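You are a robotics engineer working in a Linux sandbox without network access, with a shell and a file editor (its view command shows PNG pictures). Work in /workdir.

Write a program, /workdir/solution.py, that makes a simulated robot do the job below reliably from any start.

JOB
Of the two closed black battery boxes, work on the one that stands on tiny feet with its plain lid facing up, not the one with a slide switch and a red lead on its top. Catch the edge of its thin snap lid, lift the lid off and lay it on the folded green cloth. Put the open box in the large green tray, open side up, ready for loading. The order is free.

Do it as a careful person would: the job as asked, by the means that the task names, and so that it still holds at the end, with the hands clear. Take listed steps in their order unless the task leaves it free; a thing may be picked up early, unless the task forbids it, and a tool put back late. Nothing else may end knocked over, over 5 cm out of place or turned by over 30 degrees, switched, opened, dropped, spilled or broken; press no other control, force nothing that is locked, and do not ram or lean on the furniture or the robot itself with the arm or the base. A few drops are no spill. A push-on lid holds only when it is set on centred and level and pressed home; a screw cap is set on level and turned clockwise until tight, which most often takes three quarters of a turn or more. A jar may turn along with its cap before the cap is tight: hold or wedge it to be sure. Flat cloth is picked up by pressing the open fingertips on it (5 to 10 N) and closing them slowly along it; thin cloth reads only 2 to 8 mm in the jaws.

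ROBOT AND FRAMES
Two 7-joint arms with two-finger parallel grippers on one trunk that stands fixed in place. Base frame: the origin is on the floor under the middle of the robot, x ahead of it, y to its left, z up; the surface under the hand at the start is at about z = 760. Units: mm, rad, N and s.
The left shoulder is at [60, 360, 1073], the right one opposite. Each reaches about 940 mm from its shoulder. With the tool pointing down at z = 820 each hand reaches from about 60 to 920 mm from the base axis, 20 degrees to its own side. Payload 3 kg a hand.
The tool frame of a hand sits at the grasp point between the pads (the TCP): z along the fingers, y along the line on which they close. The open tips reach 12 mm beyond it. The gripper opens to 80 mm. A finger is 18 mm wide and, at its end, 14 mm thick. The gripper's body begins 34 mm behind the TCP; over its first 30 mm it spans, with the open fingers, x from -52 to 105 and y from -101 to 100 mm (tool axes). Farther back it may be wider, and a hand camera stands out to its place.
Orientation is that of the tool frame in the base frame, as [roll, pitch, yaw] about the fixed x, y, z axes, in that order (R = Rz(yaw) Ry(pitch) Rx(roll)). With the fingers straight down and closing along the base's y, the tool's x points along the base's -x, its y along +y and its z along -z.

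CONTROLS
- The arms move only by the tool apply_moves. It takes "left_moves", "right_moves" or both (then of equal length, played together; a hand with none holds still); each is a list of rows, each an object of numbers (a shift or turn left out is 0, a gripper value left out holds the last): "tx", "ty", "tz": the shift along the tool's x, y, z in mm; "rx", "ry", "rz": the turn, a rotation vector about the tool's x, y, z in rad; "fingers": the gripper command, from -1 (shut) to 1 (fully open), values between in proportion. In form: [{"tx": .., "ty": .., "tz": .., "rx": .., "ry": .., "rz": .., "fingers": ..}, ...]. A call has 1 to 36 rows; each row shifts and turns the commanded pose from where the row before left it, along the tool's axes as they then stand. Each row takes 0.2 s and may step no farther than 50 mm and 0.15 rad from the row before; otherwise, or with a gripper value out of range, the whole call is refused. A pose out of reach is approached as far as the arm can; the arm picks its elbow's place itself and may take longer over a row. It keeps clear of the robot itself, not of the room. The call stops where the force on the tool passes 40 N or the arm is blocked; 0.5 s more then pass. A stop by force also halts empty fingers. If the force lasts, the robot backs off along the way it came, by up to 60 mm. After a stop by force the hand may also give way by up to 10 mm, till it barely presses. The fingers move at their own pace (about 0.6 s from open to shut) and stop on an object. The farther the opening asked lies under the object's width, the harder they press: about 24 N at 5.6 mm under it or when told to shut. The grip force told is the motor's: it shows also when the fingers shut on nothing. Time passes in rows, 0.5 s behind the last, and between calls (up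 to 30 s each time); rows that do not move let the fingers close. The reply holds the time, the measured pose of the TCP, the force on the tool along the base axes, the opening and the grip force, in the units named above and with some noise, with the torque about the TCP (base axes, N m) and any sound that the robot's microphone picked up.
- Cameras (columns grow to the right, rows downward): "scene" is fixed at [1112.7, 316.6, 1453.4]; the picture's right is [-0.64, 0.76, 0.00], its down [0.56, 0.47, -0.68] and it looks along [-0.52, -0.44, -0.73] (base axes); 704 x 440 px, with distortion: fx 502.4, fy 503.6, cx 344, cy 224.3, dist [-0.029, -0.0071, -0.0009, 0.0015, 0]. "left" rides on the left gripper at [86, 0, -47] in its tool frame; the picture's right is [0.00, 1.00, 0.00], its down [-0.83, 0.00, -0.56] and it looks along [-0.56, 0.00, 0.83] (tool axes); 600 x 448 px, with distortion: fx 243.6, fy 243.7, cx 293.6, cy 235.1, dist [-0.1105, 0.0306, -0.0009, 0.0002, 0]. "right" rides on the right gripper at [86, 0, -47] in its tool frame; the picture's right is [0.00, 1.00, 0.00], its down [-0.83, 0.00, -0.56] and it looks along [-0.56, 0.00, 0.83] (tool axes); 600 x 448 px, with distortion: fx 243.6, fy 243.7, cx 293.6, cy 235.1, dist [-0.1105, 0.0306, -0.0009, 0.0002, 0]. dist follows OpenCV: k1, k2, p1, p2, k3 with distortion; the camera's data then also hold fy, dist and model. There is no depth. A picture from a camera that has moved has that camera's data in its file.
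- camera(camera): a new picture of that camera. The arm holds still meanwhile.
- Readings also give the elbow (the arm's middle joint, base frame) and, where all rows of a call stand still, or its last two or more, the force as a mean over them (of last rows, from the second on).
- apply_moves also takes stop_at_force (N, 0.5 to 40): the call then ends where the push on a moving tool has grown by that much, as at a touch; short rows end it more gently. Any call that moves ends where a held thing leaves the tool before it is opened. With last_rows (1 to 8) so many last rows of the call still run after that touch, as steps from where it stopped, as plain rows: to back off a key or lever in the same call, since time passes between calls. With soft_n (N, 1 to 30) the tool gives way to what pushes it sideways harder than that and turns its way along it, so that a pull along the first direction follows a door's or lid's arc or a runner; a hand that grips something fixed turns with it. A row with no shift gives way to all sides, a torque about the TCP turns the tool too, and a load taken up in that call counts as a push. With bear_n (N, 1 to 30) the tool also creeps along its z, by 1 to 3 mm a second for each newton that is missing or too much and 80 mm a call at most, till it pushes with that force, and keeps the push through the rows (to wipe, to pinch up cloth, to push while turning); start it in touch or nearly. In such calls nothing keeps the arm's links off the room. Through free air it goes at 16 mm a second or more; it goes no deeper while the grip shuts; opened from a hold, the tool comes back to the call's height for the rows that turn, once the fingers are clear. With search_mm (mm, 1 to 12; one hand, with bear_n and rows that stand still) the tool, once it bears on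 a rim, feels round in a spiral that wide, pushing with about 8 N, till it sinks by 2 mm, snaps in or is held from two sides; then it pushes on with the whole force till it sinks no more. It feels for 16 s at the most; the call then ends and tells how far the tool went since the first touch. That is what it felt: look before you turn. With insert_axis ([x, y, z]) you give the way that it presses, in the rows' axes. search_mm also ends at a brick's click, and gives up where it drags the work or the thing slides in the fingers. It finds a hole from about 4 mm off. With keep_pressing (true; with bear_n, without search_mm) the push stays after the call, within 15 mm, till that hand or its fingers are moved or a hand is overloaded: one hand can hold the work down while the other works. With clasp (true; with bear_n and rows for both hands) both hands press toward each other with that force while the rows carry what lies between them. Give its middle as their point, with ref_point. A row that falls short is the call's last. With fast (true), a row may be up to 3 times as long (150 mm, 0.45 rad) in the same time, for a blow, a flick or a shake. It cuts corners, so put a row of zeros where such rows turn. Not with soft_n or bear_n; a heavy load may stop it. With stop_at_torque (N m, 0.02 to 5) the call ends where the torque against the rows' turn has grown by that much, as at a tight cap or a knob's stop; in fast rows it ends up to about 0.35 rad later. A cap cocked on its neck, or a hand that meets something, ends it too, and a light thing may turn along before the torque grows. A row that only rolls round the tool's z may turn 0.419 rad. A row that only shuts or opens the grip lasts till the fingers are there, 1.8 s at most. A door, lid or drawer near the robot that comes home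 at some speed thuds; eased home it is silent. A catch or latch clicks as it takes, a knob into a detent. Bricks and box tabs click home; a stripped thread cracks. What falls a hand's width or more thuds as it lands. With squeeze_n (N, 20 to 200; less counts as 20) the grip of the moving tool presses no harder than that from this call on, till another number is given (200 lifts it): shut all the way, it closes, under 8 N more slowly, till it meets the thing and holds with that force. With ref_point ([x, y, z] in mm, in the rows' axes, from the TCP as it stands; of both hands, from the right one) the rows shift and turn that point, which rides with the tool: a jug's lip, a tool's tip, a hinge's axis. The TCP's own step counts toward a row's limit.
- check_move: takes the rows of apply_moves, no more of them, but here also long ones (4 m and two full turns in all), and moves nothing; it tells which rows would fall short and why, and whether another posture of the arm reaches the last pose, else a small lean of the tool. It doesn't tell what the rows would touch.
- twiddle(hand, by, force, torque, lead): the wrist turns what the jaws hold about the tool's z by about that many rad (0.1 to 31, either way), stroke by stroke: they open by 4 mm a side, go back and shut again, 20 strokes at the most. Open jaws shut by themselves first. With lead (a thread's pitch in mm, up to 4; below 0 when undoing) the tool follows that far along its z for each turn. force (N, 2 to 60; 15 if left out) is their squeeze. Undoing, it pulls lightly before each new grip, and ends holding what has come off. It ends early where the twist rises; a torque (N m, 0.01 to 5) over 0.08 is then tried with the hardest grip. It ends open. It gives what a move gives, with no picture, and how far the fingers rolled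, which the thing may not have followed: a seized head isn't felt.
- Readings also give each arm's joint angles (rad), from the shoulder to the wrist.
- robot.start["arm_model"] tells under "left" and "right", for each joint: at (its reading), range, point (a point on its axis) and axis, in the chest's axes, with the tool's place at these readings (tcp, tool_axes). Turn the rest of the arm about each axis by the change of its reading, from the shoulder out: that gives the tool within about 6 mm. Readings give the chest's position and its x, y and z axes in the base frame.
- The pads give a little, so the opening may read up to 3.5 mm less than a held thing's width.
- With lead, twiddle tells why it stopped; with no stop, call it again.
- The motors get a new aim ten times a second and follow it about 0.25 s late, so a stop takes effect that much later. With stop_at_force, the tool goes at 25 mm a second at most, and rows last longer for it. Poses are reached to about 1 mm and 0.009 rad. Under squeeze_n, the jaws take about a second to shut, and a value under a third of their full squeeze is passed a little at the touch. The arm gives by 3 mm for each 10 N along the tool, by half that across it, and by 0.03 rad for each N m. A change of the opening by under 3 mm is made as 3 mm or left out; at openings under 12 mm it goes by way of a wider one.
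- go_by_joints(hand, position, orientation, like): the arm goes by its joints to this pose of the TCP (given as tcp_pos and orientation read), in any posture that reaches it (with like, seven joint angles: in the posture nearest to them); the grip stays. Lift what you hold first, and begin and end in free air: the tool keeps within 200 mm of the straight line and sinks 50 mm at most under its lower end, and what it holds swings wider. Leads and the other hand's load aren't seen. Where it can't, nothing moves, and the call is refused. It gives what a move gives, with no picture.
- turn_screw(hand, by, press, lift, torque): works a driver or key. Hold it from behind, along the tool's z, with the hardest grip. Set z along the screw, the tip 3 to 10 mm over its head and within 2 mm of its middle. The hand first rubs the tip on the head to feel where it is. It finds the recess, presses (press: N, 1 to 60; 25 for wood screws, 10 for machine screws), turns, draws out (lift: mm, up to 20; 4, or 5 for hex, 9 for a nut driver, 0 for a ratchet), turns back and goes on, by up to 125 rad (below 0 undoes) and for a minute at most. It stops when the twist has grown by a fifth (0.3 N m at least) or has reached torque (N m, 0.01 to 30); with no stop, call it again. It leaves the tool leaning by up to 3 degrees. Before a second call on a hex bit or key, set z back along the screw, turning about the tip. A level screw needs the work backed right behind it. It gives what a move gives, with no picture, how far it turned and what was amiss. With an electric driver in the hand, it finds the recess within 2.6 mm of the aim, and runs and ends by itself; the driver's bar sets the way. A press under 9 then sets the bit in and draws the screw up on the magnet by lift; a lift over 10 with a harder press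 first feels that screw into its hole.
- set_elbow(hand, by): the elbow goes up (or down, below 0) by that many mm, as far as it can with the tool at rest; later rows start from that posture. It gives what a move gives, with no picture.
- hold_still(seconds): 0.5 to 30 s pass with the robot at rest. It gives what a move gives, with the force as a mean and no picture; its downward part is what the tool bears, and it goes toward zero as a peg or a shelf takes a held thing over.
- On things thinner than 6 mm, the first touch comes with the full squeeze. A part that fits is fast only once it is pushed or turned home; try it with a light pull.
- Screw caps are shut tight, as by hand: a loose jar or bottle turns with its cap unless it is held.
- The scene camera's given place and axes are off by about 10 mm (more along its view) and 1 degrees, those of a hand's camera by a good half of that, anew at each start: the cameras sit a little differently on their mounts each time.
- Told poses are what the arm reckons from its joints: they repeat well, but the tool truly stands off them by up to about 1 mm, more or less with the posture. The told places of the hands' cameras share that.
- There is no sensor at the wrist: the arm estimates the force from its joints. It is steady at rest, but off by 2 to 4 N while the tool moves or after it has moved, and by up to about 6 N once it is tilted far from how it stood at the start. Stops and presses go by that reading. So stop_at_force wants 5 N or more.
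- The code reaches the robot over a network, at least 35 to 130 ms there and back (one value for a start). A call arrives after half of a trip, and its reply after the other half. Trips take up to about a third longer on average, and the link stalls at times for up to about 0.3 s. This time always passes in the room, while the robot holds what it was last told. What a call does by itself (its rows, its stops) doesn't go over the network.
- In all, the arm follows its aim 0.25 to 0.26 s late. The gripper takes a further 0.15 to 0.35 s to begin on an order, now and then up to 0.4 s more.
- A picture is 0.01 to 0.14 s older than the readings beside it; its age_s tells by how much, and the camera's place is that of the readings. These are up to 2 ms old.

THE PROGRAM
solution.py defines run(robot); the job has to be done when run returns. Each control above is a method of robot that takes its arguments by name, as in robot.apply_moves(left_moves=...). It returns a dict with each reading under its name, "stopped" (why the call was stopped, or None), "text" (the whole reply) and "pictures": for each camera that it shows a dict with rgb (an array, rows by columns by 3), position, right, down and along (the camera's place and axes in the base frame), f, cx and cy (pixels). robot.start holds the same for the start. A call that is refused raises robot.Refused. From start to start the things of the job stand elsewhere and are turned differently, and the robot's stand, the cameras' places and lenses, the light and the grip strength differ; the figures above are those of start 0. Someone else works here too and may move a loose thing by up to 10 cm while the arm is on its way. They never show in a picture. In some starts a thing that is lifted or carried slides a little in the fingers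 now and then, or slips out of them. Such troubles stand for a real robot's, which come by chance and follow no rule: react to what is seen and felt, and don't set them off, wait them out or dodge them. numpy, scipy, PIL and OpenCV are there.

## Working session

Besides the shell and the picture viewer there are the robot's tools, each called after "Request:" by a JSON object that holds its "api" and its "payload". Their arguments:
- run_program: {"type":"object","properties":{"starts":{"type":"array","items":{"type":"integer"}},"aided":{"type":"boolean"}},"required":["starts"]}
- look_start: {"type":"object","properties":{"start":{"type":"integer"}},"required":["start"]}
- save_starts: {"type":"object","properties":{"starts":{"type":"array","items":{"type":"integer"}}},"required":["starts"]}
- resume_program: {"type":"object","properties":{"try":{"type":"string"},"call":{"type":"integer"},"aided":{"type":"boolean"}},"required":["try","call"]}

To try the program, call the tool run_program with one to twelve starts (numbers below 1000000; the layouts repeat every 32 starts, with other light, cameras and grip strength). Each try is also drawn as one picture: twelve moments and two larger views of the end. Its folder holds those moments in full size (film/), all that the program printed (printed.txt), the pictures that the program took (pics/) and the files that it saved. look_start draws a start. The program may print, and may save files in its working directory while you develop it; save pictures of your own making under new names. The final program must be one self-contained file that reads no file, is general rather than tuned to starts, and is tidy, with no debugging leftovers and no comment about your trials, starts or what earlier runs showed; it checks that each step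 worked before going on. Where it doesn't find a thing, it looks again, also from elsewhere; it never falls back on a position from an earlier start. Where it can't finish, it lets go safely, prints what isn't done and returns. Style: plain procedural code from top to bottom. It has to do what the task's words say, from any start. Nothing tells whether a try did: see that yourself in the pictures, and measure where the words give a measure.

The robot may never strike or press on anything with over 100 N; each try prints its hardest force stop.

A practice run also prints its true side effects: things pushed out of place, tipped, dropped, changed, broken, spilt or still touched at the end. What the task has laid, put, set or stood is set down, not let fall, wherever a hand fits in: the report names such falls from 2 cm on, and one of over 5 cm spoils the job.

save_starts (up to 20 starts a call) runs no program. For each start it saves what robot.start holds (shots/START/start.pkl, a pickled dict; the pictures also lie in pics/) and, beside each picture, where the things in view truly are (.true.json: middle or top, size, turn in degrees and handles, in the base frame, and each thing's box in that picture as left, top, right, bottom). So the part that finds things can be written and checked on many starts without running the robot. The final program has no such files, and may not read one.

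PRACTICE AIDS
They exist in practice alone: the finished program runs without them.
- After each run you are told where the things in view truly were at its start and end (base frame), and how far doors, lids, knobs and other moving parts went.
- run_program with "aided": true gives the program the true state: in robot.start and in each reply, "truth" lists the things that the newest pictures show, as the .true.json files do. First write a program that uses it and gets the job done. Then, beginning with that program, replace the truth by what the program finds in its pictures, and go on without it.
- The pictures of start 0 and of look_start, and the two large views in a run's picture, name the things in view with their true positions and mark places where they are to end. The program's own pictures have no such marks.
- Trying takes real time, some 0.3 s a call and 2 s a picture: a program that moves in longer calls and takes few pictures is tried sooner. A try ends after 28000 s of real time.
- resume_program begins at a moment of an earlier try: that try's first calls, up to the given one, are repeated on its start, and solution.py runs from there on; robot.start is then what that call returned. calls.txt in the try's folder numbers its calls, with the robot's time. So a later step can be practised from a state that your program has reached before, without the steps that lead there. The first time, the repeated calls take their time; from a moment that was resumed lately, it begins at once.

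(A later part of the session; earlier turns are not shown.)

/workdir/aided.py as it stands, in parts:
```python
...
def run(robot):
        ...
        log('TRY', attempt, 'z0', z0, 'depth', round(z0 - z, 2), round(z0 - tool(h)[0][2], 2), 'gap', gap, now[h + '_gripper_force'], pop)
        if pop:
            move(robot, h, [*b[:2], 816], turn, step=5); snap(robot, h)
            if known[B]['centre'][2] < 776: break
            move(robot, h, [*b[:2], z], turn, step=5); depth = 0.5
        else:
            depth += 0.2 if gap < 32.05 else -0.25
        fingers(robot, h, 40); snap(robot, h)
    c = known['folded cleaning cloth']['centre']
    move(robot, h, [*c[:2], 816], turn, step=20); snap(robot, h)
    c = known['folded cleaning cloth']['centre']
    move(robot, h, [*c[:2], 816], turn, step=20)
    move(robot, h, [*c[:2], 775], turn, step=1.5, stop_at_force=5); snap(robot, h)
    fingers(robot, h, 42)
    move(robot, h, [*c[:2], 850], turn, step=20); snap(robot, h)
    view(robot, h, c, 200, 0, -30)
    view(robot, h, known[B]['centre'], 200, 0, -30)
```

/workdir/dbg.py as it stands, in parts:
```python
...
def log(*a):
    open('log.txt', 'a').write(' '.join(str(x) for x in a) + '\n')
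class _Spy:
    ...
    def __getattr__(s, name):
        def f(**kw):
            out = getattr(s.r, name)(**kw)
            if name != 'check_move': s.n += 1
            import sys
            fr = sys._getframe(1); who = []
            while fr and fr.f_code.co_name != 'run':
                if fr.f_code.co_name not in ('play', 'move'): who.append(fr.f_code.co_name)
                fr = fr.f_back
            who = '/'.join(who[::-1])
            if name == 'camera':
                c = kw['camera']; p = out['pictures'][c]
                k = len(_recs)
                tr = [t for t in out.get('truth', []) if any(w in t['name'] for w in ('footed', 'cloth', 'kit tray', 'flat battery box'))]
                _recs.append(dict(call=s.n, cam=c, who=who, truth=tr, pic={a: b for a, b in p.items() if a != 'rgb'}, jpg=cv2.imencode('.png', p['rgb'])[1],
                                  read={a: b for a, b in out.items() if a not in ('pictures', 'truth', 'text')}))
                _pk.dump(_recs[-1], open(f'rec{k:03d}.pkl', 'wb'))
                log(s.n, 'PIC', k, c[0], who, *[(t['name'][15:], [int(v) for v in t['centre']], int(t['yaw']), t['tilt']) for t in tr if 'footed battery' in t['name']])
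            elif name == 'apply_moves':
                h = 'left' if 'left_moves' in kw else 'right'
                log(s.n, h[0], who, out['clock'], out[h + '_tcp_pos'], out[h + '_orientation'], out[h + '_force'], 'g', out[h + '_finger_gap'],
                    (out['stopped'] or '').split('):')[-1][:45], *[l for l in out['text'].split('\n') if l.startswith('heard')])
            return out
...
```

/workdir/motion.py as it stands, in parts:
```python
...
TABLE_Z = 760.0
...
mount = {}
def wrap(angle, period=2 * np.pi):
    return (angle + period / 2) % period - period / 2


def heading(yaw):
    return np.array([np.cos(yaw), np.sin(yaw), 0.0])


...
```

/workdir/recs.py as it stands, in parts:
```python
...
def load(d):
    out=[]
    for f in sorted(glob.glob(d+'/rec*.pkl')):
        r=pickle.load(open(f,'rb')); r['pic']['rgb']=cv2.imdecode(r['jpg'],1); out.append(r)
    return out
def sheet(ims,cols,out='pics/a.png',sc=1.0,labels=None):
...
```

View /workdir/pics/b.png

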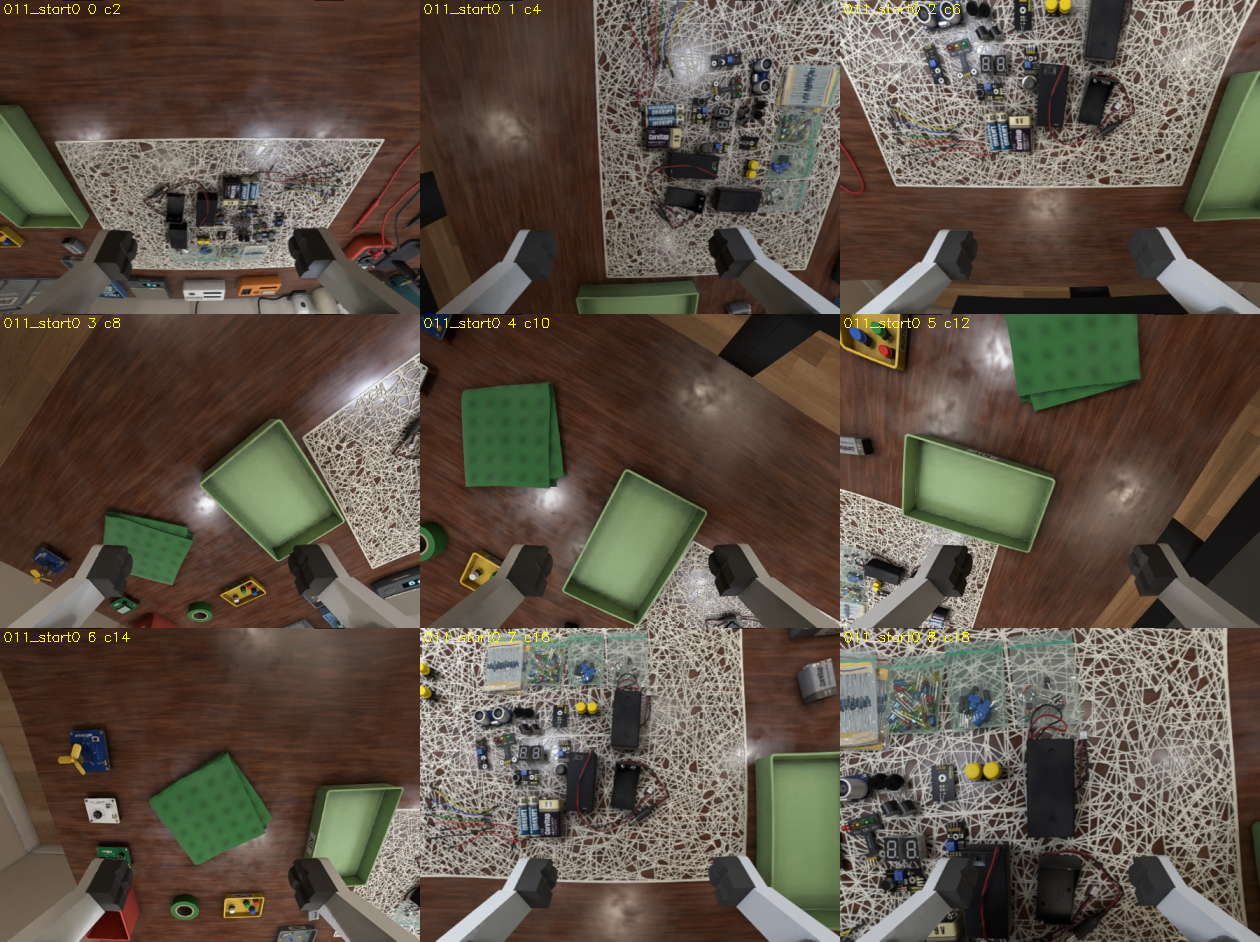

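View /workdir/pics/a.png

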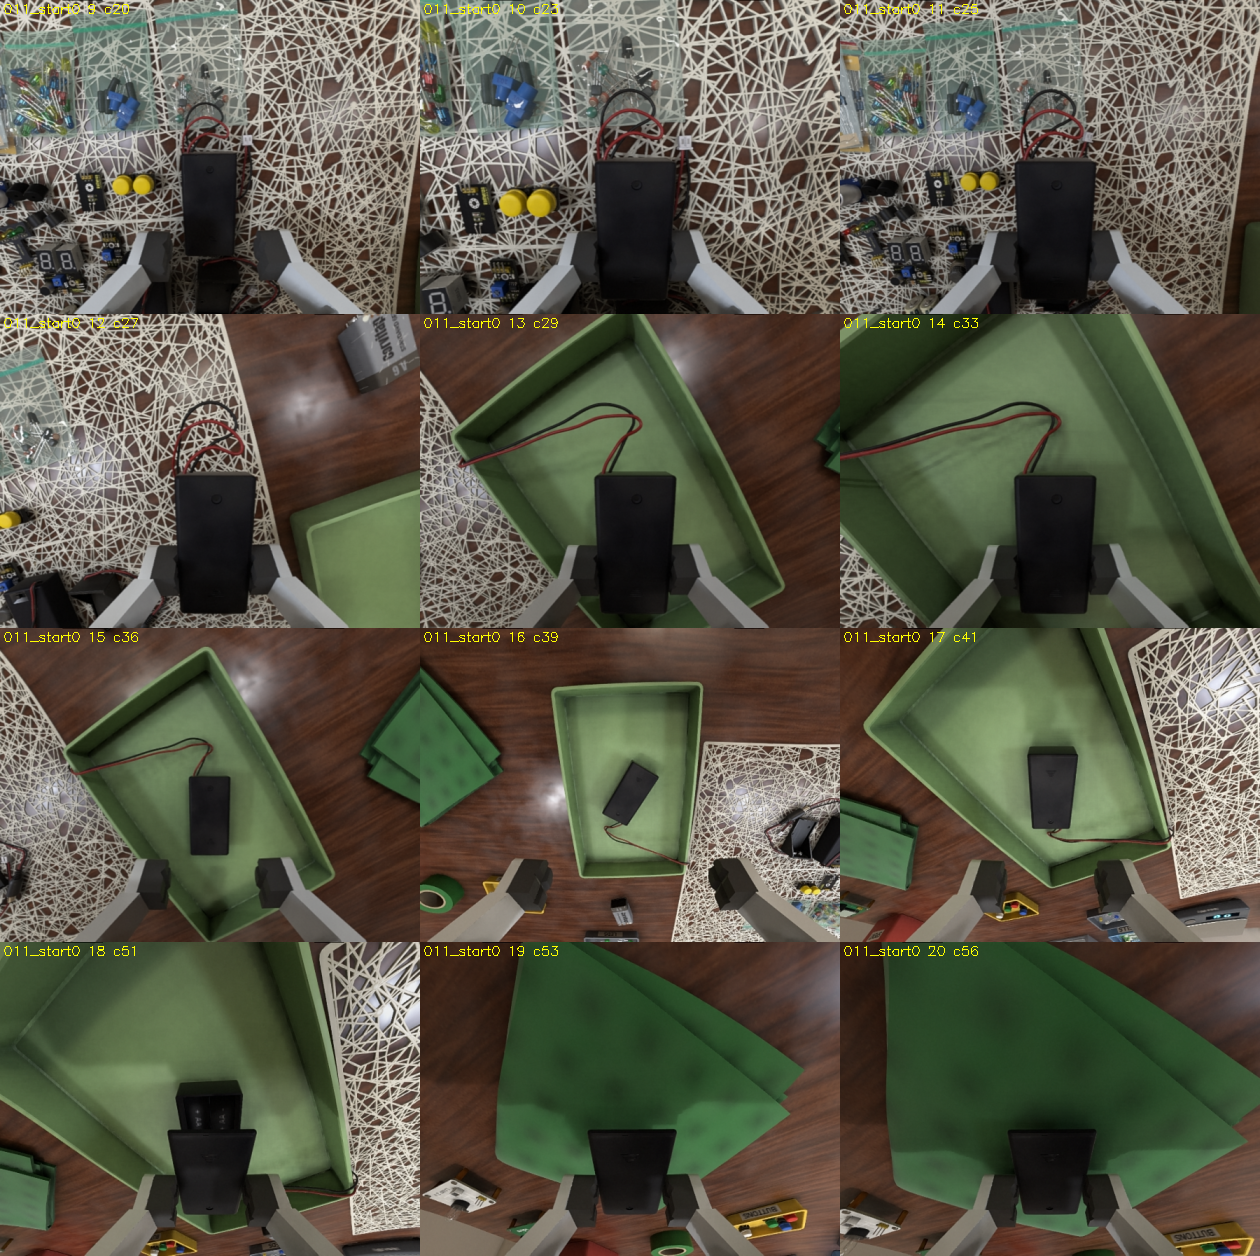

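```bash
cd /workdir && cat > geom.py <<'E'


def camera_pose(pic, fix=None):
    """Place and axes of the camera that took pic, with its mount's error taken out."""
    fix = mount.get(pic["hand"], np.zeros(6)) if fix is None else fix
    frame = np.column_stack([pic["right"], pic["down"], pic["along"]])
    return pic["position"] + frame @ fix[:3], frame @ Rotation.from_rotvec(fix[3:6]).as_matrix()


def project(pic, points):
    """Pixels (column, row) of points in the base frame."""
    place, frame = camera_pose(pic)
    local = (np.asarray(points, float) - place) @ frame
    depth = np.maximum(local[..., 2], 1.0)
    x, y = local[..., 0] / depth, local[..., 1] / depth
    k1, k2, p1, p2, k3 = pic["dist"]
    r2 = np.minimum(x * x + y * y, 4.0)
    gain = 1 + r2 * (k1 + r2 * (k2 + r2 * k3))
    column = (x * gain + 2 * p1 * x * y + p2 * (r2 + 2 * x * x)) * pic["f"] + pic["cx"]
    row = (y * gain + 2 * p2 * x * y + p1 * (r2 + 2 * y * y)) * pic["fy"] + pic["cy"]
    return np.stack([column, row], -1)


def on_plane(pic, points, z, fix=None):
    """Where the rays that were aimed at points meet the level z, given the mount's error fix."""
    place, frame = camera_pose(pic)
    true_place, true_frame = camera_pose(pic, fix)
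    rays = (points - place) @ frame @ true_frame.T
    return true_place + rays * ((z - true_place[2]) / rays[..., 2:])


def grid(centre, z, half, pitch):
    """Points of a level square about centre: rows run along x, columns along y."""
    ticks = np.arange(-half, half + pitch / 2, pitch)
    x, y = np.meshgrid(centre[0] + ticks, centre[1] + ticks, indexing="ij")
    return np.dstack([x, y, np.full_like(x, z)])


def sample(pic, image, points):
    """Values of image at points, and which of them are in sight."""
    pixels = project(pic, points).astype(np.float32)
    column, row = pixels[..., 0], pixels[..., 1]
    seen = (column > 1) & (column < image.shape[1] - 2) & (row > 1) & (row < FINGER_ROW)
    return cv2.remap(image, column, row, cv2.INTER_LINEAR), seen


def table_matches(first, second, centre, reach):
    """Pairs of points at which two pictures show the same patch of the table top."""
    points, size = grid(centre, TABLE_Z, 260, 1.0), 14
    (a, seen_a), (b, seen_b) = (sample(p, np.log(p["rgb"].mean(2, dtype=np.float32) + 8), points) for p in (first, second))
    a, b = (cv2.GaussianBlur(v, (0, 0), 0.8) - cv2.GaussianBlur(v, (0, 0), 5) for v in (a, b))
    wide, pairs = size + reach, []
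    for i in range(wide, len(points) - wide, 16):
        for j in range(wide, len(points) - wide, 16):
            patch, area = np.s_[i - size:i + size + 1, j - size:j + size + 1], np.s_[i - wide:i + wide + 1, j - wide:j + wide + 1]
            if not (seen_a[patch].all() and seen_b[area].all()):
                continue
            fit = cv2.matchTemplate(b[area], a[patch], cv2.TM_CCOEFF_NORMED)
            u, v = np.unravel_index(fit.argmax(), fit.shape)
            if fit[u, v] < 0.65 or min(u, v) == 0 or max(u, v) == 2 * reach:
                continue
            peak = fit[u - 1:u + 2, v - 1:v + 2]
            slope = np.array([peak[2, 1] - peak[0, 1], peak[1, 2] - peak[1, 0]]) / 2
            twist = (peak[0, 0] + peak[2, 2] - peak[0, 2] - peak[2, 0]) / 4
            bend = -np.array([[peak[:, 1] @ [1, -2, 1], twist], [twist, peak[1] @ [1, -2, 1]]])
            if np.linalg.eigvalsh(bend)[0] > 0.03:
                shift = np.array([u, v]) - reach + np.linalg.solve(bend, slope)
                pairs.append([points[i, j], points[i, j] + [*shift, 0]])
    return np.array(pairs).reshape(-1, 2, 3)


def calibrate(pics, centre):
    """Finds the mount error that makes several views of the table agree; gives the count of agreeing patches."""
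    hand = pics[0]["hand"]
    mount[hand] = np.zeros(6)
    for reach in (22, 6):
        sets = [(a, b, table_matches(a, b, centre, reach)) for i, a in enumerate(pics) for b in pics[:i]]

        def misfit(fix):
            gaps = [on_plane(a, m[:, 0], TABLE_Z + fix[6], fix) - on_plane(b, m[:, 1], TABLE_Z + fix[6], fix) for a, b, m in sets]
            return np.concatenate([np.concatenate(gaps)[:, :2].ravel(), fix / [8, 8, 8, 0.02, 0.02, 0.02, 0.5]])

        fix = np.append(mount[hand], 0.0)
        for scale in (4.0, 1.5, 0.5):
            fix = least_squares(misfit, fix, loss="cauchy", f_scale=scale, x_scale=[1, 1, 1, 0.004, 0.004, 0.004, 1]).x
        errors = np.hypot(*misfit(fix)[:-7].reshape(-1, 2).T)
        mount[hand] = fix[:6]
    return int((errors < 1.0).sum()), len(errors), np.round(fix[6],2), np.round(np.median(errors),2),[len(m) for _,_,m in sets]
E
cat > t_cal.py <<'E'
exec(open('motion.py').read()); FINGER_ROW=310; exec(open('geom.py').read())
import recs,time,pickle
np.set_printoptions(precision=2,suppress=True,linewidth=200)
out={}
for s in (0,1,2,3,5,6):
    R=recs.load(f'runs/011_start{s}')
    P=[dict(r['pic'],hand=r['cam']) for r in R]
    for hand,idx,c in (('left',[0,1,2],(750,150)),('left',[0,1,2,7],(750,150)),('right',[3,4,5],(650,-100)),('right',[3,4,5,6],(650,-100))):
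        t=time.time(); r=calibrate([P[i] for i in idx],c); m=mount[hand]
        print(s,hand,r,m[:3],np.degrees(m[3:]),round(time.time()-t,1))
    out[s]=dict(mount)
pickle.dump(out,open('mounts011.pkl','wb'))
E
python3 t_cal.py
```

```text
0 left (0, 0, np.float64(0.0), np.float64(nan), [0, 0, 0]) [0. 0. 0.] [0. 0. 0.] 0.5
0 left (824, 944, np.float64(2.27), np.float64(0.42), [125, 220, 157, 95, 133, 214]) [-2.72  0.71 13.18] [-0.28 -0.09  0.54] 1.2
0 right (0, 0, np.float64(0.0), np.float64(nan), [0, 0, 0]) [0. 0. 0.] [0. 0. 0.] 0.5
0 right (532, 595, np.float64(0.57), np.float64(0.28), [122, 69, 94, 118, 102, 90]) [-1.99  2.13 13.87] [ 0.15 -0.11  0.43] 1.2
1 left (0, 0, np.float64(0.0), np.float64(nan), [0, 0, 0]) [ 0.  0. -0.] [0. 0. 0.] 0.5
1 left (1028, 1128, np.float64(0.61), np.float64(0.32), [156, 253, 200, 97, 196, 226]) [-1.78  4.34  3.16] [-0.28  1.07  0.45] 1.2
1 right (0, 0, np.float64(0.0), np.float64(nan), [0, 0, 0]) [-0.  0.  0.] [-0.  0. -0.] 0.4
1 right (348, 399, np.float64(1.24), np.float64(0.31), [80, 48, 69, 75, 76, 51]) [ 3.31  5.01 -9.05] [ 0.48 -0.35 -0.05] 1.2
2 left (0, 0, np.float64(0.0), np.float64(nan), [0, 0, 0]) [ 0.  0. -0.] [0. 0. 0.] 0.4
2 left (1012, 1113, np.float64(1.94), np.float64(0.3), [143, 259, 187, 106, 178, 240]) [3.24 3.12 3.39] [-0.44 -0.27  0.44] 1.2
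2 right (172, 210, np.float64(0.15), np.float64(0.26), [53, 89, 68]) [ 0.7   1.25 25.04] [-0.08  0.23  0.59] 0.6
2 right (437, 547, np.float64(0.13), np.float64(0.37), [78, 95, 86, 117, 86, 85]) [-0.87  1.89  3.  ] [ 0.03  0.58 -0.38] 1.2
3 left (303, 333, np.float64(2.6), np.float64(0.37), [81, 152, 100]) [-2.21  4.76 44.2 ] [ 0.01  0.13 -0.44] 0.6
3 left (887, 1171, np.float64(3.21), np.float64(0.63), [157, 260, 213, 103, 197, 241]) [ 0.38  6.4  -1.95] [ 0.08 -0.6   0.96] 1.2
3 right (0, 0, np.float64(0.0), np.float64(nan), [0, 0, 0]) [ 0.  0. -0.] [0. 0. 0.] 0.4
3 right (255, 359, np.float64(1.0), np.float64(0.64), [70, 58, 63, 80, 46, 42]) [ 3.13  7.35 -1.68] [-0.28 -0.29 -0.4 ] 1.2
5 left (314, 340, np.float64(-0.94), np.float64(0.29), [87, 152, 101]) [-3.28 -4.32 54.8 ] [-0.22  0.02  0.3 ] 0.6
5 left (1068, 1168, np.float64(0.05), np.float64(0.28), [177, 241, 188, 115, 180, 267]) [-3.93 -4.26 -9.53] [-0.1  -0.04  0.25] 1.2
5 right (0, 0, np.float64(0.0), np.float64(nan), [0, 0, 0]) [-0.  0.  0.] [-0. -0. -0.] 0.4
5 right (365, 394, np.float64(0.03), np.float64(0.29), [75, 51, 54, 94, 63, 57]) [ 2.59 -5.09  7.13] [-0.34 -0.02  0.36] 1.1
6 left (313, 338, np.float64(-0.18), np.float64(0.26), [88, 137, 113]) [-1.63  0.85 53.41] [ 0.08 -0.71  0.34] 0.6
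6 left (1040, 1160, np.float64(2.01), np.float64(0.26), [170, 210, 216, 108, 198, 258]) [ -4.38   2.68 -19.82] [ 0.08 -0.3  -0.5 ] 1.2
6 right (0, 0, np.float64(0.0), np.float64(nan), [0, 0, 0]) [ 0.  0. -0.] [0. 0. 0.] 0.4
6 right (451, 528, np.float64(-0.02), np.float64(0.27), [119, 62, 100, 96, 84, 67]) [2.16 4.52 4.39] [-0.07  0.1  -0.43] 1.2
numpy/_core/fromnumeric.py:3860: RuntimeWarning: Mean of empty slice.
  return _methods._mean(a, axis=axis, dtype=dtype,
numpy/_core/_methods.py:144: RuntimeWarning: invalid value encountered in scalar divide
  ret = ret.dtype.type(ret / rcount)
```

```bash
cd /workdir && python3 - <<'E'
s=open('geom.py').read()
a=s.index('def calibrate')
s=s[:a]+'''def calibrate(pics, centre):
    """Finds the mount error that makes several views of the table agree; gives the count of agreeing patches."""
    hand = pics[0]["hand"]
    mount[hand] = np.zeros(6)
    for reach in (22, 6):
        sets = [(a, b, table_matches(a, b, centre, reach)) for i, a in enumerate(pics) for b in pics[:i]]

        def gaps(fix):
            return np.concatenate([on_plane(a, m[:, 0], TABLE_Z, fix) - on_plane(b, m[:, 1], TABLE_Z, fix) for a, b, m in sets])[:, :2]

        fix = mount[hand]
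        for scale in (12.0, 6.0, 3.0, 1.5, 0.7, 0.5, 0.5):
            weight = 1 / (1 + (gaps(fix) ** 2).sum(1, keepdims=True) / scale ** 2)
            fix = least_squares(lambda f: np.append(gaps(f) * weight, f / MOUNT_SPREAD), fix, x_scale=MOUNT_SPREAD).x
        errors = np.hypot(*gaps(fix).T)
        mount[hand] = fix
    return int((errors < 1.0).sum()), len(errors), float(np.round(np.median(errors),2))
'''
open('geom.py','w').write(s)
E
cat > t_cal.py <<'E'
exec(open('motion.py').read()); FINGER_ROW=310; TABLE_Z=760.5; MOUNT_SPREAD=np.array([4,4,4,.01,.01,.01]); exec(open('geom.py').read())
import recs,time,pickle
np.set_printoptions(precision=2,suppress=True,linewidth=200)
out={}
for s in (0,1,2,3,5,6):
    R=recs.load(f'runs/011_start{s}')
    P=[dict(r['pic'],hand=r['cam']) for r in R]
    for hand,idx,c in (('left',[0,1,2,7],(750,150)),('left',[1,2,7,8],(750,150)),('left',[0,1,2,7,8,9,12],(750,150)),('right',[3,4,5,6],(650,-100)),('right',[3,4,5,6,16,17,len(P)-1,len(P)-2],(650,-100))):
        t=time.time(); r=calibrate([P[i] for i in idx],c); m=mount[hand]
        print(s,hand,r,m[:3],np.degrees(m[3:]),round(time.time()-t,1))
    out[s]=dict(mount)
pickle.dump(out,open('mounts011.pkl','wb'))
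E
python3 t_cal.py
```

```text
0 left (795, 943, 0.52) [-3.04 -0.07 13.44] [-0.28 -0.01  0.39] 1.3
0 left (556, 754, 0.73) [-2.54 -0.11 14.22] [-0.31 -0.16  0.31] 1.1
0 left (1011, 1536, 0.76) [-2.34 -0.48 15.32] [-0.39 -0.15  0.43] 3.3
0 right (560, 622, 0.26) [-2.08  1.97 13.88] [ 0.12 -0.1   0.43] 1.3
0 right (729, 1347, 0.91) [-2.22  1.67 15.46] [ 0.05 -0.04  0.29] 4.9
1 left (1021, 1124, 0.31) [-1.8   4.36  3.17] [-0.27  1.08  0.46] 1.2
1 left (838, 994, 0.4) [-1.92  4.99  3.75] [-0.15  1.09  0.54] 1.1
1 left (1858, 2114, 0.43) [-1.78  4.67  3.94] [-0.21  1.07  0.47] 3.2
1 right (372, 434, 0.29) [ 3.17  4.37 -8.45] [ 0.4  -0.34 -0.06] 1.2
1 right (1217, 1469, 0.41) [ 2.72  3.82 -8.83] [ 0.3  -0.28 -0.08] 4.9
2 left (1000, 1111, 0.37) [2.98 2.47 3.48] [-0.45 -0.2   0.32] 1.2
2 left (788, 975, 0.54) [2.88 1.97 3.94] [-0.61 -0.2   0.36] 1.1
2 left (1695, 2070, 0.51) [2.82 1.97 4.02] [-0.55 -0.18  0.38] 3.1
2 right (434, 548, 0.36) [-0.86  2.13  2.59] [ 0.05  0.58 -0.37] 1.2
2 right (1047, 1489, 0.55) [-1.09  1.46  2.25] [-0.07  0.61 -0.33] 5.0
3 left (726, 1151, 0.76) [ 0.19  5.6  -1.29] [ 0.13 -0.55  0.8 ] 1.3
3 left (538, 1084, 1.01) [-0.57  5.05 -2.01] [-0.02 -0.43  0.47] 1.2
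3 left (1033, 2303, 1.08) [-0.15  5.38 -1.6 ] [ 0.1  -0.45  0.43] 3.4
3 right (248, 363, 0.65) [ 3.07  7.13 -1.3 ] [-0.31 -0.29 -0.4 ] 1.2
3 right (531, 810, 0.65) [ 3.26  7.69 -1.06] [-0.19 -0.31 -0.37] 5.0
5 left (1058, 1165, 0.28) [-3.84 -4.06 -9.5 ] [-0.1  -0.06  0.29] 1.2
5 left (866, 969, 0.3) [-3.83 -3.68 -9.26] [-0.01 -0.06  0.39] 1.1
5 left (1951, 2151, 0.36) [-3.91 -3.73 -9.34] [-0.02 -0.05  0.42] 3.1
5 right (366, 392, 0.3) [ 2.64 -4.81  6.67] [-0.31 -0.03  0.36] 1.1
5 right (911, 1152, 0.6) [ 2.43 -5.16  6.17] [-0.38 -0.01  0.35] 4.6
6 left (1028, 1149, 0.34) [ -4.7    1.85 -19.85] [ 0.03 -0.24 -0.64] 1.2
6 left (951, 1099, 0.33) [ -4.94   2.39 -18.87] [ 0.11 -0.21 -0.61] 1.1
6 left (2161, 2424, 0.35) [ -4.69   2.03 -19.04] [ 0.06 -0.24 -0.54] 3.2
6 right (441, 522, 0.29) [2.16 4.88 3.94] [-0.03  0.1  -0.43] 1.2
6 right (934, 1197, 0.47) [1.76 4.59 4.12] [-0.09  0.17 -0.44] 4.7
```

```bash
cd /workdir && cat > t_ov.py <<'E'
exec(open('motion.py').read()); FINGER_ROW=310; TABLE_Z=760.5; MOUNT_SPREAD=np.array([4,4,4,.01,.01,.01]); exec(open('geom.py').read())
import recs,time,pickle
M=pickle.load(open('mounts011.pkl','rb'))
ims=[]
for s in (0,1,2,3,5,6):
    R=recs.load(f'runs/011_start{s}'); mount.update(M[s])
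    for k in (7,8,9,17):
        r=R[k]; p=dict(r['pic'],hand=r['cam'])
        t=[t for t in r['truth'] if t['name']=='footed battery box'][0]
        c=np.array(t['centre']); y=np.radians(t['yaw']+90); top=t['foot_top_z'][1]+2
        im,seen=sample(p,p['rgb'],grid(c,top,55,0.4))
        im=(255*(im/255)**0.6).astype(np.uint8)
        cs=[c[:2]+a*34*heading(y)[:2]+b*16.5*heading(y+np.pi/2)[:2] for a,b in ((1,1),(1,-1),(-1,-1),(-1,1))]
        for q in cs:
            u=(q-c[:2]+55)/0.4; cv2.drawMarker(im,(int(round(u[1])),int(round(u[0]))),(0,255,255),0,9,1)
        ims.append(im)
ims=[ims[4*s+k] for k in range(4) for s in range(6)]
recs.sheet(ims,6,sc=0.9)
E
python3 t_ov.py
```

```text
(no output)
```

View /workdir/pics/a.png

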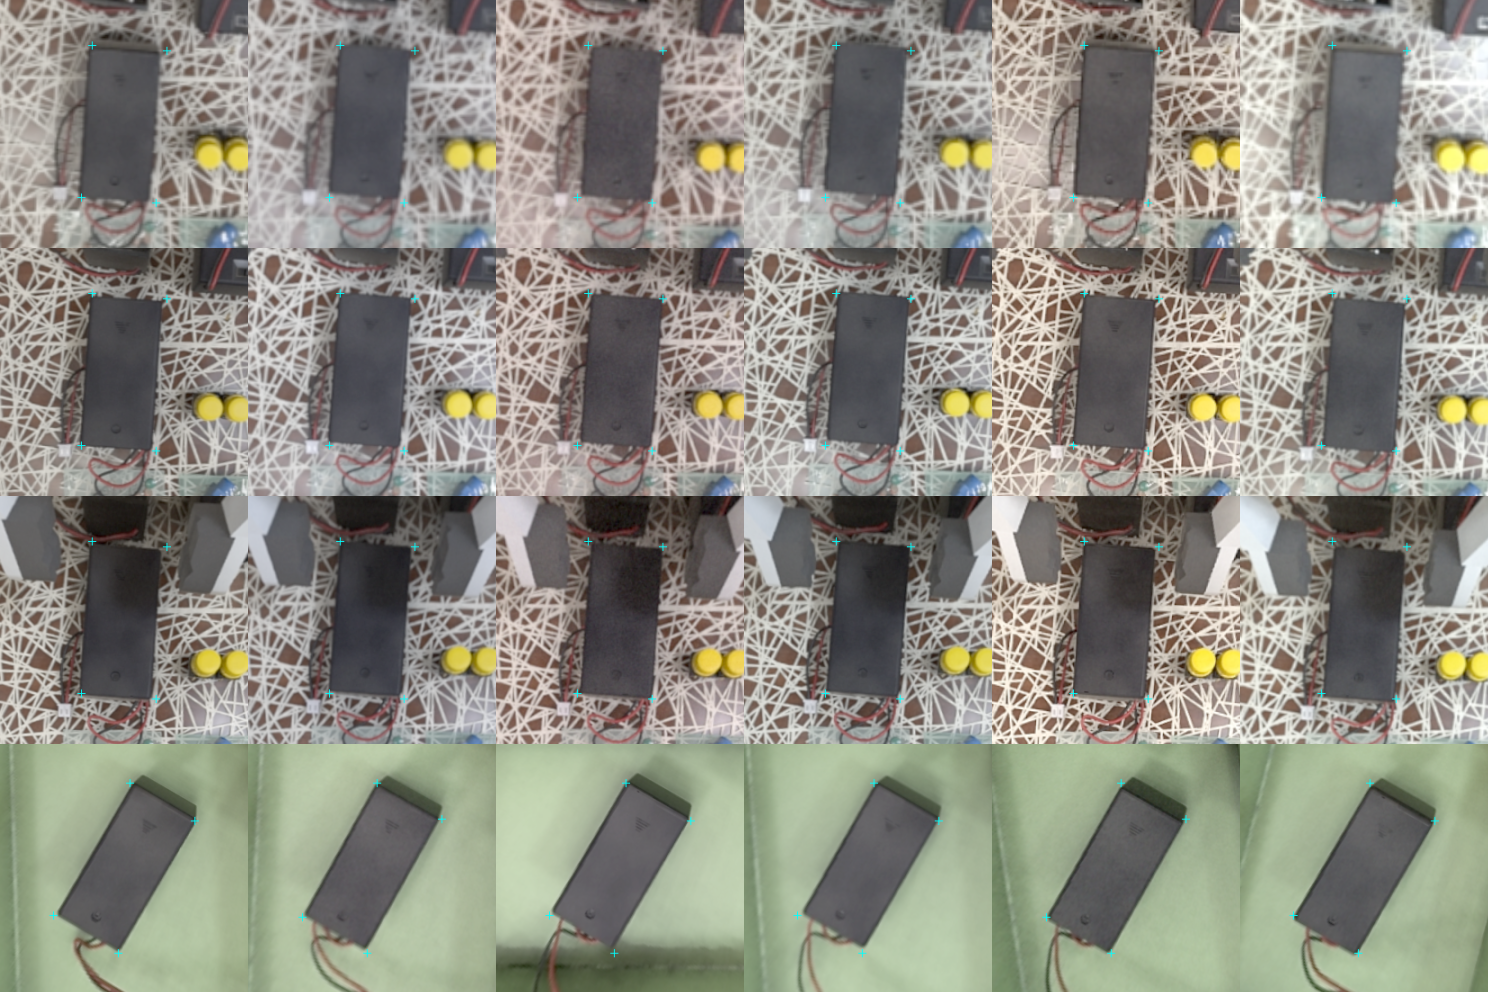

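```bash
cd /workdir
cat > t_col.py <<'E'
exec(open('motion.py').read()); FINGER_ROW=310; TABLE_Z=760.5; MOUNT_SPREAD=np.array([4,4,4,.01,.01,.01]); exec(open('geom.py').read())
import recs,time,pickle
M=pickle.load(open('mounts011.pkl','rb'))
def st(p,c,z,h):
    im,seen=sample(p,p['rgb'],grid(c,z,h,1.0)); v=im[seen]
    return np.median(v,0).astype(int).tolist() if len(v) else None
for s in (0,1,2,3,5,6):
    R=recs.load(f'runs/011_start{s}'); mount.update(M[s]); print('start',s)
    for k in (1,7,8,9,16,17,4,6):
        r=R[k]; p=dict(r['pic'],hand=r['cam']); T={t['name']:t for t in r['truth']}
        o={}
        if 'footed battery box' in T: o['box']=st(p,T['footed battery box']['centre'],780,8)
        if 'kit tray' in T and k in(4,6,16): o['tray']=st(p,T['kit tray']['top'],762,55)
        if 'folded cleaning cloth' in T and k in(4,6): o['cloth']=st(p,T['folded cleaning cloth']['centre'],780,40)
        o['med']=np.median(p['rgb'].reshape(-1,3),0).astype(int).tolist(); o['p97']=np.percentile(p['rgb'].reshape(-1,3),97,0).astype(int).tolist()
        print('  ',k,str(o).replace("'",'').replace(', ',','))
E
python3 t_col.py
```

```text
start 0
   1 {box: [27,27,29],med: [72,57,48],p97: [169,168,167]}
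   7 {box: [36,36,38],med: [109,107,93],p97: [207,202,199]}
   8 {box: [27,27,30],med: [100,99,92],p97: [192,189,180]}
   9 {box: [22,21,25],med: [110,111,103],p97: [209,205,194]}Traceback (most recent call last):
  File "/workdir/t_col.py", line 13, in <module>
    if 'kit tray' in T and k in(4,6,16): o['tray']=st(p,T['kit tray']['top'],762,55)
                                                        ~~~~~~~~~~~~~^^^^^^^
KeyError: 'top'
```

```bash
cd /workdir && sed -i "s/T\['kit tray'\]\['top'\]/T['kit tray'].get('top',T['kit tray'].get('centre'))/" t_col.py && python3 t_col.py; python3 -c "
import recs
R=recs.load('runs/011_start0')
for k in (4,16,17): print([t for t in R[k]['truth'] if 'tray' in t['name']])"
```

```text
start 0
   1 {box: [27,27,29],med: [72,57,48],p97: [169,168,167]}
   7 {box: [36,36,38],med: [109,107,93],p97: [207,202,199]}
   8 {box: [27,27,30],med: [100,99,92],p97: [192,189,180]}
   9 {box: [22,21,25],med: [110,111,103],p97: [209,205,194]}
   16 {box: [40,39,41],tray: [117,136,96],med: [87,69,54],p97: [208,201,191]}
   17 {box: [46,45,47],med: [95,96,69],p97: [230,224,214]}
   4 {box: None,tray: [128,150,105],cloth: [53,93,54],med: [74,55,42],p97: [157,164,136]}
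   6 {box: None,tray: [144,167,124],cloth: [60,107,61],med: [76,55,42],p97: [168,172,150]}
start 1
   1 {box: [35,36,41],med: [92,82,78],p97: [197,197,200]}
   7 {box: [34,34,41],med: [115,117,110],p97: [210,210,221]}
   8 {box: [32,33,40],med: [113,113,111],p97: [211,210,217]}
   9 {box: [19,20,25],med: [102,104,103],p97: [182,181,187]}
   16 {box: [47,44,48],tray: [129,147,109],med: [103,83,68],p97: [211,200,192]}
   17 {box: [49,47,50],med: [105,107,83],p97: [225,215,206]}
   4 {box: None,tray: [160,183,133],cloth: [79,134,81],med: [103,78,64],p97: [210,205,182]}
   6 {box: None,tray: [153,175,130],cloth: [72,126,74],med: [96,72,57],p97: [191,185,169]}
start 2
   1 {box: [36,32,35],med: [88,68,63],p97: [199,184,180]}
   7 {box: [37,34,38],med: [119,107,97],p97: [226,210,211]}
   8 {box: [33,30,33],med: [113,102,96],p97: [211,195,193]}
   9 {box: [24,21,25],med: [120,111,105],p97: [215,197,191]}
   16 {box: [44,42,46],tray: [124,145,106],med: [91,68,55],p97: [202,193,187]}
   17 {box: [53,50,55],med: [99,81,64],p97: [219,209,205]}
   4 {box: None,tray: [121,141,100],cloth: [69,116,72],med: [84,68,56],p97: [197,183,176]}
   6 {box: None,tray: [119,139,97],cloth: [67,117,70],med: [85,64,52],p97: [184,175,169]}
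start 3
   1 {box: [39,40,44],med: [97,85,78],p97: [214,219,221]}
   7 {box: [35,37,41],med: [116,121,107],p97: [215,220,220]}
   8 {box: [33,34,38],med: [115,117,112],p97: [215,218,214]}
   9 {box: [22,23,27],med: [114,118,112],p97: [208,209,202]}
   16 {box: [48,47,51],tray: [134,157,116],med: [97,86,69],p97: [224,218,210]}
   17 {box: [48,47,51],med: [97,103,76],p97: [220,214,207]}
   4 {box: None,tray: [152,178,129],cloth: [66,117,70],med: [94,76,62],p97: [207,201,190]}
   6 {box: None,tray: [146,172,126],cloth: [66,119,70],med: [87,70,56],p97: [196,192,183]}
start 5
   1 {box: [41,38,39],med: [89,64,52],p97: [231,217,207]}
   7 {box: [43,40,42],med: [116,103,86],p97: [243,229,219]}
   8 {box: [39,36,38],med: [124,113,100],p97: [255,246,232]}
   9 {box: [32,30,32],med: [140,131,117],p97: [255,255,241]}
   16 {box: [42,42,44],tray: [116,138,98],med: [81,65,52],p97: [200,196,184]}
   17 {box: [45,45,46],med: [83,79,59],p97: [206,203,191]}
   4 {box: None,tray: [138,165,116],cloth: [63,110,65],med: [80,61,48],p97: [175,180,151]}
   6 {box: None,tray: [136,162,116],cloth: [62,112,64],med: [75,56,43],p97: [180,178,165]}
start 6
   1 {box: [46,47,49],med: [113,95,82],p97: [227,234,238]}
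   7 {box: [53,55,60],med: [160,162,140],p97: [255,255,255]}
   8 {box: [38,39,43],med: [145,146,136],p97: [252,255,254]}
   9 {box: [29,30,33],med: [153,156,145],p97: [247,250,248]}
   16 {box: [41,40,42],tray: [116,136,95],med: [86,71,54],p97: [198,194,183]}
   17 {box: [47,47,49],med: [91,90,66],p97: [228,224,213]}
   4 {box: None,tray: [139,164,115],cloth: [62,113,64],med: [86,65,51],p97: [168,182,145]}
   6 {box: None,tray: [164,192,144],cloth: [67,120,68],med: [91,70,53],p97: [181,193,163]}
[{'name': 'kit tray', 'top': [716.0, -119.0, 762.0], 'size': [208.0, 128.0], 'yaw': 2.0}]
[{'name': 'kit tray', 'top': [716.0, -119.0, 762.0], 'size': [208.0, 128.0], 'yaw': 2.0}, {'name': 'kit tray', 'centre': [716.0, -119.0, 774.0], 'size': [216.0, 136.0, 28.0], 'yaw': 2.0, 'tilt': 0, 'foot_top_z': [760.0, 788.0]}]
[{'name': 'kit tray', 'top': [716.0, -119.0, 762.0], 'size': [208.0, 128.0], 'yaw': 2.0}, {'name': 'kit tray', 'centre': [716.0, -119.0, 774.0], 'size': [216.0, 136.0, 28.0], 'yaw': 2.0, 'tilt': 0, 'foot_top_z': [760.0, 788.0]}]
```

```bash
cd /workdir && cat > vision.py <<'E'


def ramp(value, low, high):
    return np.clip((value - low) / (high - low), 0, 1)


def channels(pic):
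    return cv2.split(np.log(cv2.GaussianBlur(pic["rgb"].astype(np.float32), (0, 0), 0.7) + 4))


def paleness(pic):
    """Low on black plastic, high on all that is lighter or more coloured."""
    red, green, blue = channels(pic)
    return 2 * np.maximum(red, green) - blue


def greenness(pic, kind):
    """+1 where the picture has the green of the tray or the cloth, -1 where it has not, 0 on black."""
    red, green, blue = channels(pic)
    over_red, over_blue = green - red, green - blue
    pure = ramp(over_red - 0.7 * over_blue, 0.0, 0.06) * ramp(over_red, 0.25, 0.33)
    match = ramp(over_red, 0.0, 0.08) * ramp(over_blue, 0.12, 0.22) * (pure if kind == "cloth" else 1 - pure)
    black = ramp(over_red, -0.2, -0.12) * ramp(over_blue, 0.2, 0.1) * ramp(green, 4.3, 4.0)
    return (2 * match - 1) * (1 - black)


def turned(top, yaw):
    """A square top view, turned so that its rows run along yaw."""
    middle = (len(top) - 1) / 2
    return cv2.warpAffine(top, cv2.getRotationMatrix2D((middle, middle), -np.degrees(yaw), 1), top.shape)


def turned_place(centre, yaw, cell, count, pitch):
    along, across = (np.array(cell) - (count - 1) / 2) * pitch
    return (along * heading(yaw) + across * heading(yaw + np.pi / 2))[:2] + centre[:2]


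def window(top, length, width, pitch):
    return cv2.blur(top, (2 * round(width / pitch / 2) + 1, 2 * round(length / pitch / 2) + 1), borderType=cv2.BORDER_CONSTANT)


def find_green(pics, kind, near, half=330.0):
    """Best place for the tray or the cloth: middle, yaw and the share of its top that shows its green."""
    (length, width, z), pitch = GREEN_SIZE[kind], 3.0
    views = [sample(pic, greenness(pic, kind), grid(near, z, half, pitch)) for pic in pics]
    top = np.float32(sum(v * seen for v, seen in views) / np.maximum(sum(seen for _, seen in views), 1))
    best = {"share": -1.0}
    for yaw in np.radians(np.arange(0, 180, 2)):
        score = window(turned(top, yaw), length, width, pitch)
        if score.max() > best["share"]:
            cell = np.unravel_index(score.argmax(), score.shape)
            best = {"share": float(score.max()), "yaw": yaw, "at": turned_place(near, yaw, cell, len(top), pitch)}
    return best


def dark_rectangles(pic, near, z, half, size=BOX):
    """Poses (x, y, z, yaw, 0, 0) of evenly dark rectangles of that size, the clearest first."""
    (length, width), pitch = size[:2], 1.5
    top, seen = sample(pic, paleness(pic), grid(near, z, half, pitch))
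    found = []
    for yaw in np.radians(np.arange(0, 180, 5)):
        view, whole = turned(top, yaw), window(turned(np.float32(seen), yaw), length + 6, width + 6, pitch) > 0.99
        inside = window(view, length - 8, width - 8, pitch)
        spread = np.sqrt(np.maximum(window(view * view, length - 8, width - 8, pitch) - inside ** 2, 0))
        flank, end = window(view, length - 8, 4, pitch), window(view, 4, width - 8, pitch)
        sides = [np.roll(strip, round(way * (reach / 2 + 4) / pitch), axis) - inside
                 for strip, reach, axis in ((flank, width, 1), (end, length, 0)) for way in (-1, 1)]
        score = (0.5 * np.min(sides, 0) + 0.5 * np.mean(sides, 0) - spread) * whole
        for cell in np.argwhere((score > 0.15) & (score == cv2.dilate(score, np.ones((15, 15))))):
            found.append((score[tuple(cell)], np.array([*turned_place(near, yaw, cell, len(top), pitch), z, yaw, 0, 0])))
    poses = []
    for score, pose in sorted(found, key=lambda item: -item[0]):
        if all(np.hypot(*(pose - other)[:2]) > 22 for _, other in poses):
            poses.append((score, pose))
    return poses[:6]


def block_axes(pose):
    return Rotation.from_euler("ZYX", pose[3:]).as_matrix()


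def block_points(pose, local):
    """Points given from the middle of a block's top face, in the base frame."""
    return pose[:3] + np.asarray(local) @ block_axes(pose).T


def outline_edges(pic, pose, size, reach):
    """Points on a block's outline, the outward directions there and the edges found along them in the picture."""
    corners = np.array([[x / 2, y / 2, z] for x in (-1, 1) for y in (-1, 1) for z in (0, -1)]) * size
    hull = cv2.convexHull(np.float32(project(pic, block_points(pose, corners))), returnPoints=False).ravel()
    local, ways = [], []
    for a, b in zip(corners[hull], corners[np.roll(hull, -1)]):
        for share in np.linspace(0.1, 0.9, int(np.linalg.norm(b - a) / 3)):
            local.append(a + share * (b - a))
            ways.append((b - a) / np.linalg.norm(b - a))
    local = np.array(local)
    pixels = project(pic, block_points(pose, local))
    tangent = project(pic, block_points(pose, local + ways)) - pixels
    out = tangent[:, ::-1] * [1, -1] / np.linalg.norm(tangent, axis=1, keepdims=True)
    steps = np.arange(-reach - 1, reach + 1.1, 0.5)
    rays = np.float32(pixels[:, None] + steps[:, None] * out[:, None])
    profile = cv2.remap(pic["pale"], rays[..., 0], rays[..., 1], cv2.INTER_LINEAR, borderMode=cv2.BORDER_REPLICATE)
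    rise = profile[:, 4:] - profile[:, :-4]
    pick = (rise * (1 - 0.4 * np.abs(steps[2:-2]) / reach)).argmax(1)
    seen = (pixels > 3).all(1) & (pixels < [pic["pale"].shape[1] - 3, FINGER_ROW]).all(1)
    clear = rise[np.arange(len(pick)), pick] > 0.2
    return local[seen], out[seen], (pixels + steps[2:-2][pick, None] * out)[seen], clear[seen]


def fit_block(pics, guess, size, spread):
    """Fits a block's outline to the pictures. Gives its pose and the share of the outline that lies on an edge."""
    pose = np.append(guess, 0.0)
    spread = np.append(spread, 0.5)
    for reach in (12, 10, 8, 6, 4, 3):
        found = [outline_edges(pic, pose[:6], size, reach) for pic in pics]
        clear = np.concatenate([edges[3] for edges in found])
        if clear.sum() < 20:
            return guess, 0.0

        def offsets(p):
            return np.concatenate([((project(pic, block_points(p[:6], local)) - edge) * out).sum(1) - p[6]
                                   for pic, (local, out, edge, _) in zip(pics, found)])

        for scale in (reach / 2, reach / 4):
            weight = clear / (1 + (offsets(pose) / scale) ** 2)
            pose = least_squares(lambda p: np.append(offsets(p) * weight, 2 * (p - [*guess, 0.5]) / spread), pose, x_scale=spread).x
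    return pose[:6], float(np.mean(clear & (np.abs(offsets(pose)) < 1.5)))


def face_marks(pic, pose, size=BOX):
    """How much a block's top face shows of red and of any pattern; both are near zero on a plain lid."""
    x, y = np.meshgrid(np.arange(5 - size[0] / 2, size[0] / 2 - 5, 0.7), np.arange(4 - size[1] / 2, size[1] / 2 - 4, 0.7))
    points = block_points(pose, np.dstack([x, y, 0 * x]))
    red, green, _ = (sample(pic, channel, points)[0] for channel in channels(pic))
    pattern = cv2.GaussianBlur(green, (0, 0), 1.2) - cv2.GaussianBlur(green, (0, 0), 7)
    return float(np.percentile(red - green, 98) - np.median(red - green)), float(pattern.std())
E
cat > head.py <<'E'
exec(open('motion.py').read()); FINGER_ROW=310; TABLE_Z=760.5; MOUNT_SPREAD=np.array([4,4,8,.01,.01,.01]); BOX=np.array([68.,32.,19.]); LID=np.array([68.,32.,2.])
GREEN_SIZE={'tray':(216,136,786),'cloth':(160,160,778)}
exec(open('geom.py').read()); exec(open('vision.py').read())
import recs,time,pickle
np.set_printoptions(precision=1,suppress=True,linewidth=200)
def P(r):
    p=dict(r['pic'],hand=r['cam']); p['pale']=paleness(p); return p
def T(r,n):
    for t in r['truth']:
        if t['name']==n and 'yaw' in t: return np.array(t.get('centre',t.get('top'))),t['yaw']
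E
cat > t_find.py <<'E'
exec(open('head.py').read())
M=pickle.load(open('mounts011.pkl','rb'))
for s in (0,1,2,3,5,6):
    R=recs.load(f'runs/011_start{s}'); mount.update(M[s]); print('start',s)
    tr=T(R[4],'kit tray'); cl=T(R[6],'folded cleaning cloth')
    for ks in ([3,4,5,6],[4],[13],[14],[16]):
        g=find_green([P(R[k]) for k in ks],'tray',np.array([620,-200]))
        print('  tray',ks,g['at']-tr[0][:2],round(float(wrap(np.degrees(g['yaw'])-tr[1],180))),round(g['share'],2),end=';')
    print()
    for ks in ([3,4,5,6],[6],[19]):
        g=find_green([P(R[k]) for k in ks],'cloth',np.array([620,-300]))
        print('  cloth',ks,g['at']-cl[0][:2],round(g['share'],2),end=';')
    print()
    for k in (7,8):
        b,y=T(R[k],'footed battery box'); p=P(R[k]); t=time.time()
        c=dark_rectangles(p,np.array([800,120]),780,220); t=time.time()-t
        for sc,q in c:
            f,sh=fit_block([p],q,BOX,[10,10,.3,.2,.005,.005])
            print('   ',k,round(float(sc),2),f[:2]-b[:2],round(float(wrap(np.degrees(f[3])-y-90,180)),1),round(sh,2),np.round(face_marks(p,f),3).tolist(),round(t,1))
E
python3 t_find.py
```

```text
start 0
  tray [3, 4, 5, 6] [0. 0.] -2 0.96;  tray [4] [0. 0.] -2 0.29;  tray [13] [0. 0.] -2 0.43;  tray [14] [ 0.7 -2.1] 2 0.29;  tray [16] [0.2 0.4] 0 0.66;
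  cloth [3, 4, 5, 6] [-3.5  3.8] 0.71;  cloth [6] [ 4.  -1.8] 0.68;  cloth [19] [ 6.5 -0.5] 0.41;
    7 0.64 [-84.6   0. ] -0.8 0.47 [0.174, 0.271] 0.1
    7 0.6 [-0.3 -2.1] 0.3 0.88 [0.015, 0.031] 0.1
    7 0.23 [-73.9  52.2] -0.2 0.83 [0.633, 0.071] 0.1
    8 0.98 [ 0.1 -1.3] -0.1 0.81 [0.022, 0.04] 0.1
start 1
  tray [3, 4, 5, 6] [-1.2 -0.4] -1 0.94;  tray [4] [1.4 1.6] 1 0.41;  tray [13] [-1.2 -0.4] -1 0.44;  tray [14] [-1.2 -0.4] -1 0.36;  tray [16] [ 1.8 -0.6] -1 0.67;
  cloth [3, 4, 5, 6] [-5.4  6.6] 0.7;  cloth [6] [ 5.3 -1.8] 0.75;  cloth [19] [-361. -246.] 0.0;
    7 0.82 [-0.7 -1.2] -0.1 0.95 [0.016, 0.031] 0.1
    8 0.91 [-1.  -1.1] -0.2 0.92 [0.019, 0.037] 0.1
start 2
  tray [3, 4, 5, 6] [-2.  0.] 0 0.95;  tray [4] [-2.  0.] 0 0.94;  tray [13] [-2.  0.] 0 0.46;  tray [14] [-2.  0.] 0 0.35;  tray [16] [1. 0.] 0 0.86;
  cloth [3, 4, 5, 6] [-2.9  2. ] 0.72;  cloth [6] [-0.9 -0.5] 0.71;  cloth [19] [ 1.1 -6. ] 0.42;
    7 0.8 [-0.   0.5] 0.0 0.95 [0.038, 0.035] 0.1
    8 0.95 [-1.1  0.6] -0.2 0.84 [0.039, 0.043] 0.1
start 3
  tray [3, 4, 5, 6] [ 0.3 -0.6] 0 0.96;  tray [4] [0.1 2.3] 0 0.67;  tray [13] [-2.9  2.1] 0 0.45;  tray [14] [-3.4  1. ] -2 0.38;  tray [16] [ 0.3 -0.6] 0 0.71;
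  cloth [3, 4, 5, 6] [-3.9  3.2] 0.7;  cloth [6] [-5.4  0.7] 0.69;  cloth [19] [-70.4   7.7] 0.01;
    7 0.77 [-1.4 -1.2] -0.5 0.92 [0.019, 0.032] 0.1
    8 0.9 [-1.9 -0. ] -0.3 0.92 [0.02, 0.038] 0.1
start 5
  tray [3, 4, 5, 6] [-0.  -1.1] -1 0.95;  tray [4] [1.5 0.8] 1 0.62;  tray [13] [-0.4  1.9] -1 0.43;  tray [14] [-1.4  0.3] 1 0.35;  tray [16] [-0.  -1.1] -1 0.65;
  cloth [3, 4, 5, 6] [-6.3  4. ] 0.73;  cloth [6] [ 5.4 -2.6] 0.47;  cloth [19] [-414. -259.] 0.0;
    7 0.67 [-0.8 -0.7] 0.0 0.91 [0.024, 0.032] 0.1
    7 0.63 [-84.8   1. ] -3.1 0.72 [0.162, 0.273] 0.1
    7 0.27 [-74.8  53.7] -0.9 0.95 [0.559, 0.072] 0.1
    8 0.94 [-0.1 -0.9] -0.1 0.92 [0.027, 0.042] 0.1
start 6
  tray [3, 4, 5, 6] [ 1.2 -0.4] 0 0.96;  tray [4] [-27.3  46.8] -90 0.24;  tray [13] [0.1 0.9] -2 0.46;  tray [14] [ 1.2 -0.4] 0 0.41;  tray [16] [ 1.2 -0.4] 0 0.68;
  cloth [3, 4, 5, 6] [-1.9  0.5] 0.71;  cloth [6] [1.9 1.6] 0.71;  cloth [19] [-1.3 -6.2] 0.42;
    7 0.56 [2.8 0.5] -0.5 0.99 [0.019, 0.029] 0.1
    7 0.48 [-82.6  -0.5] -3.8 0.55 [0.095, 0.255] 0.1
    7 0.19 [-75.3  41.6] 7.3 0.45 [0.376, 0.197] 0.1
    8 0.87 [ 1.2 -0.1] -0.0 0.91 [0.025, 0.037] 0.1
```

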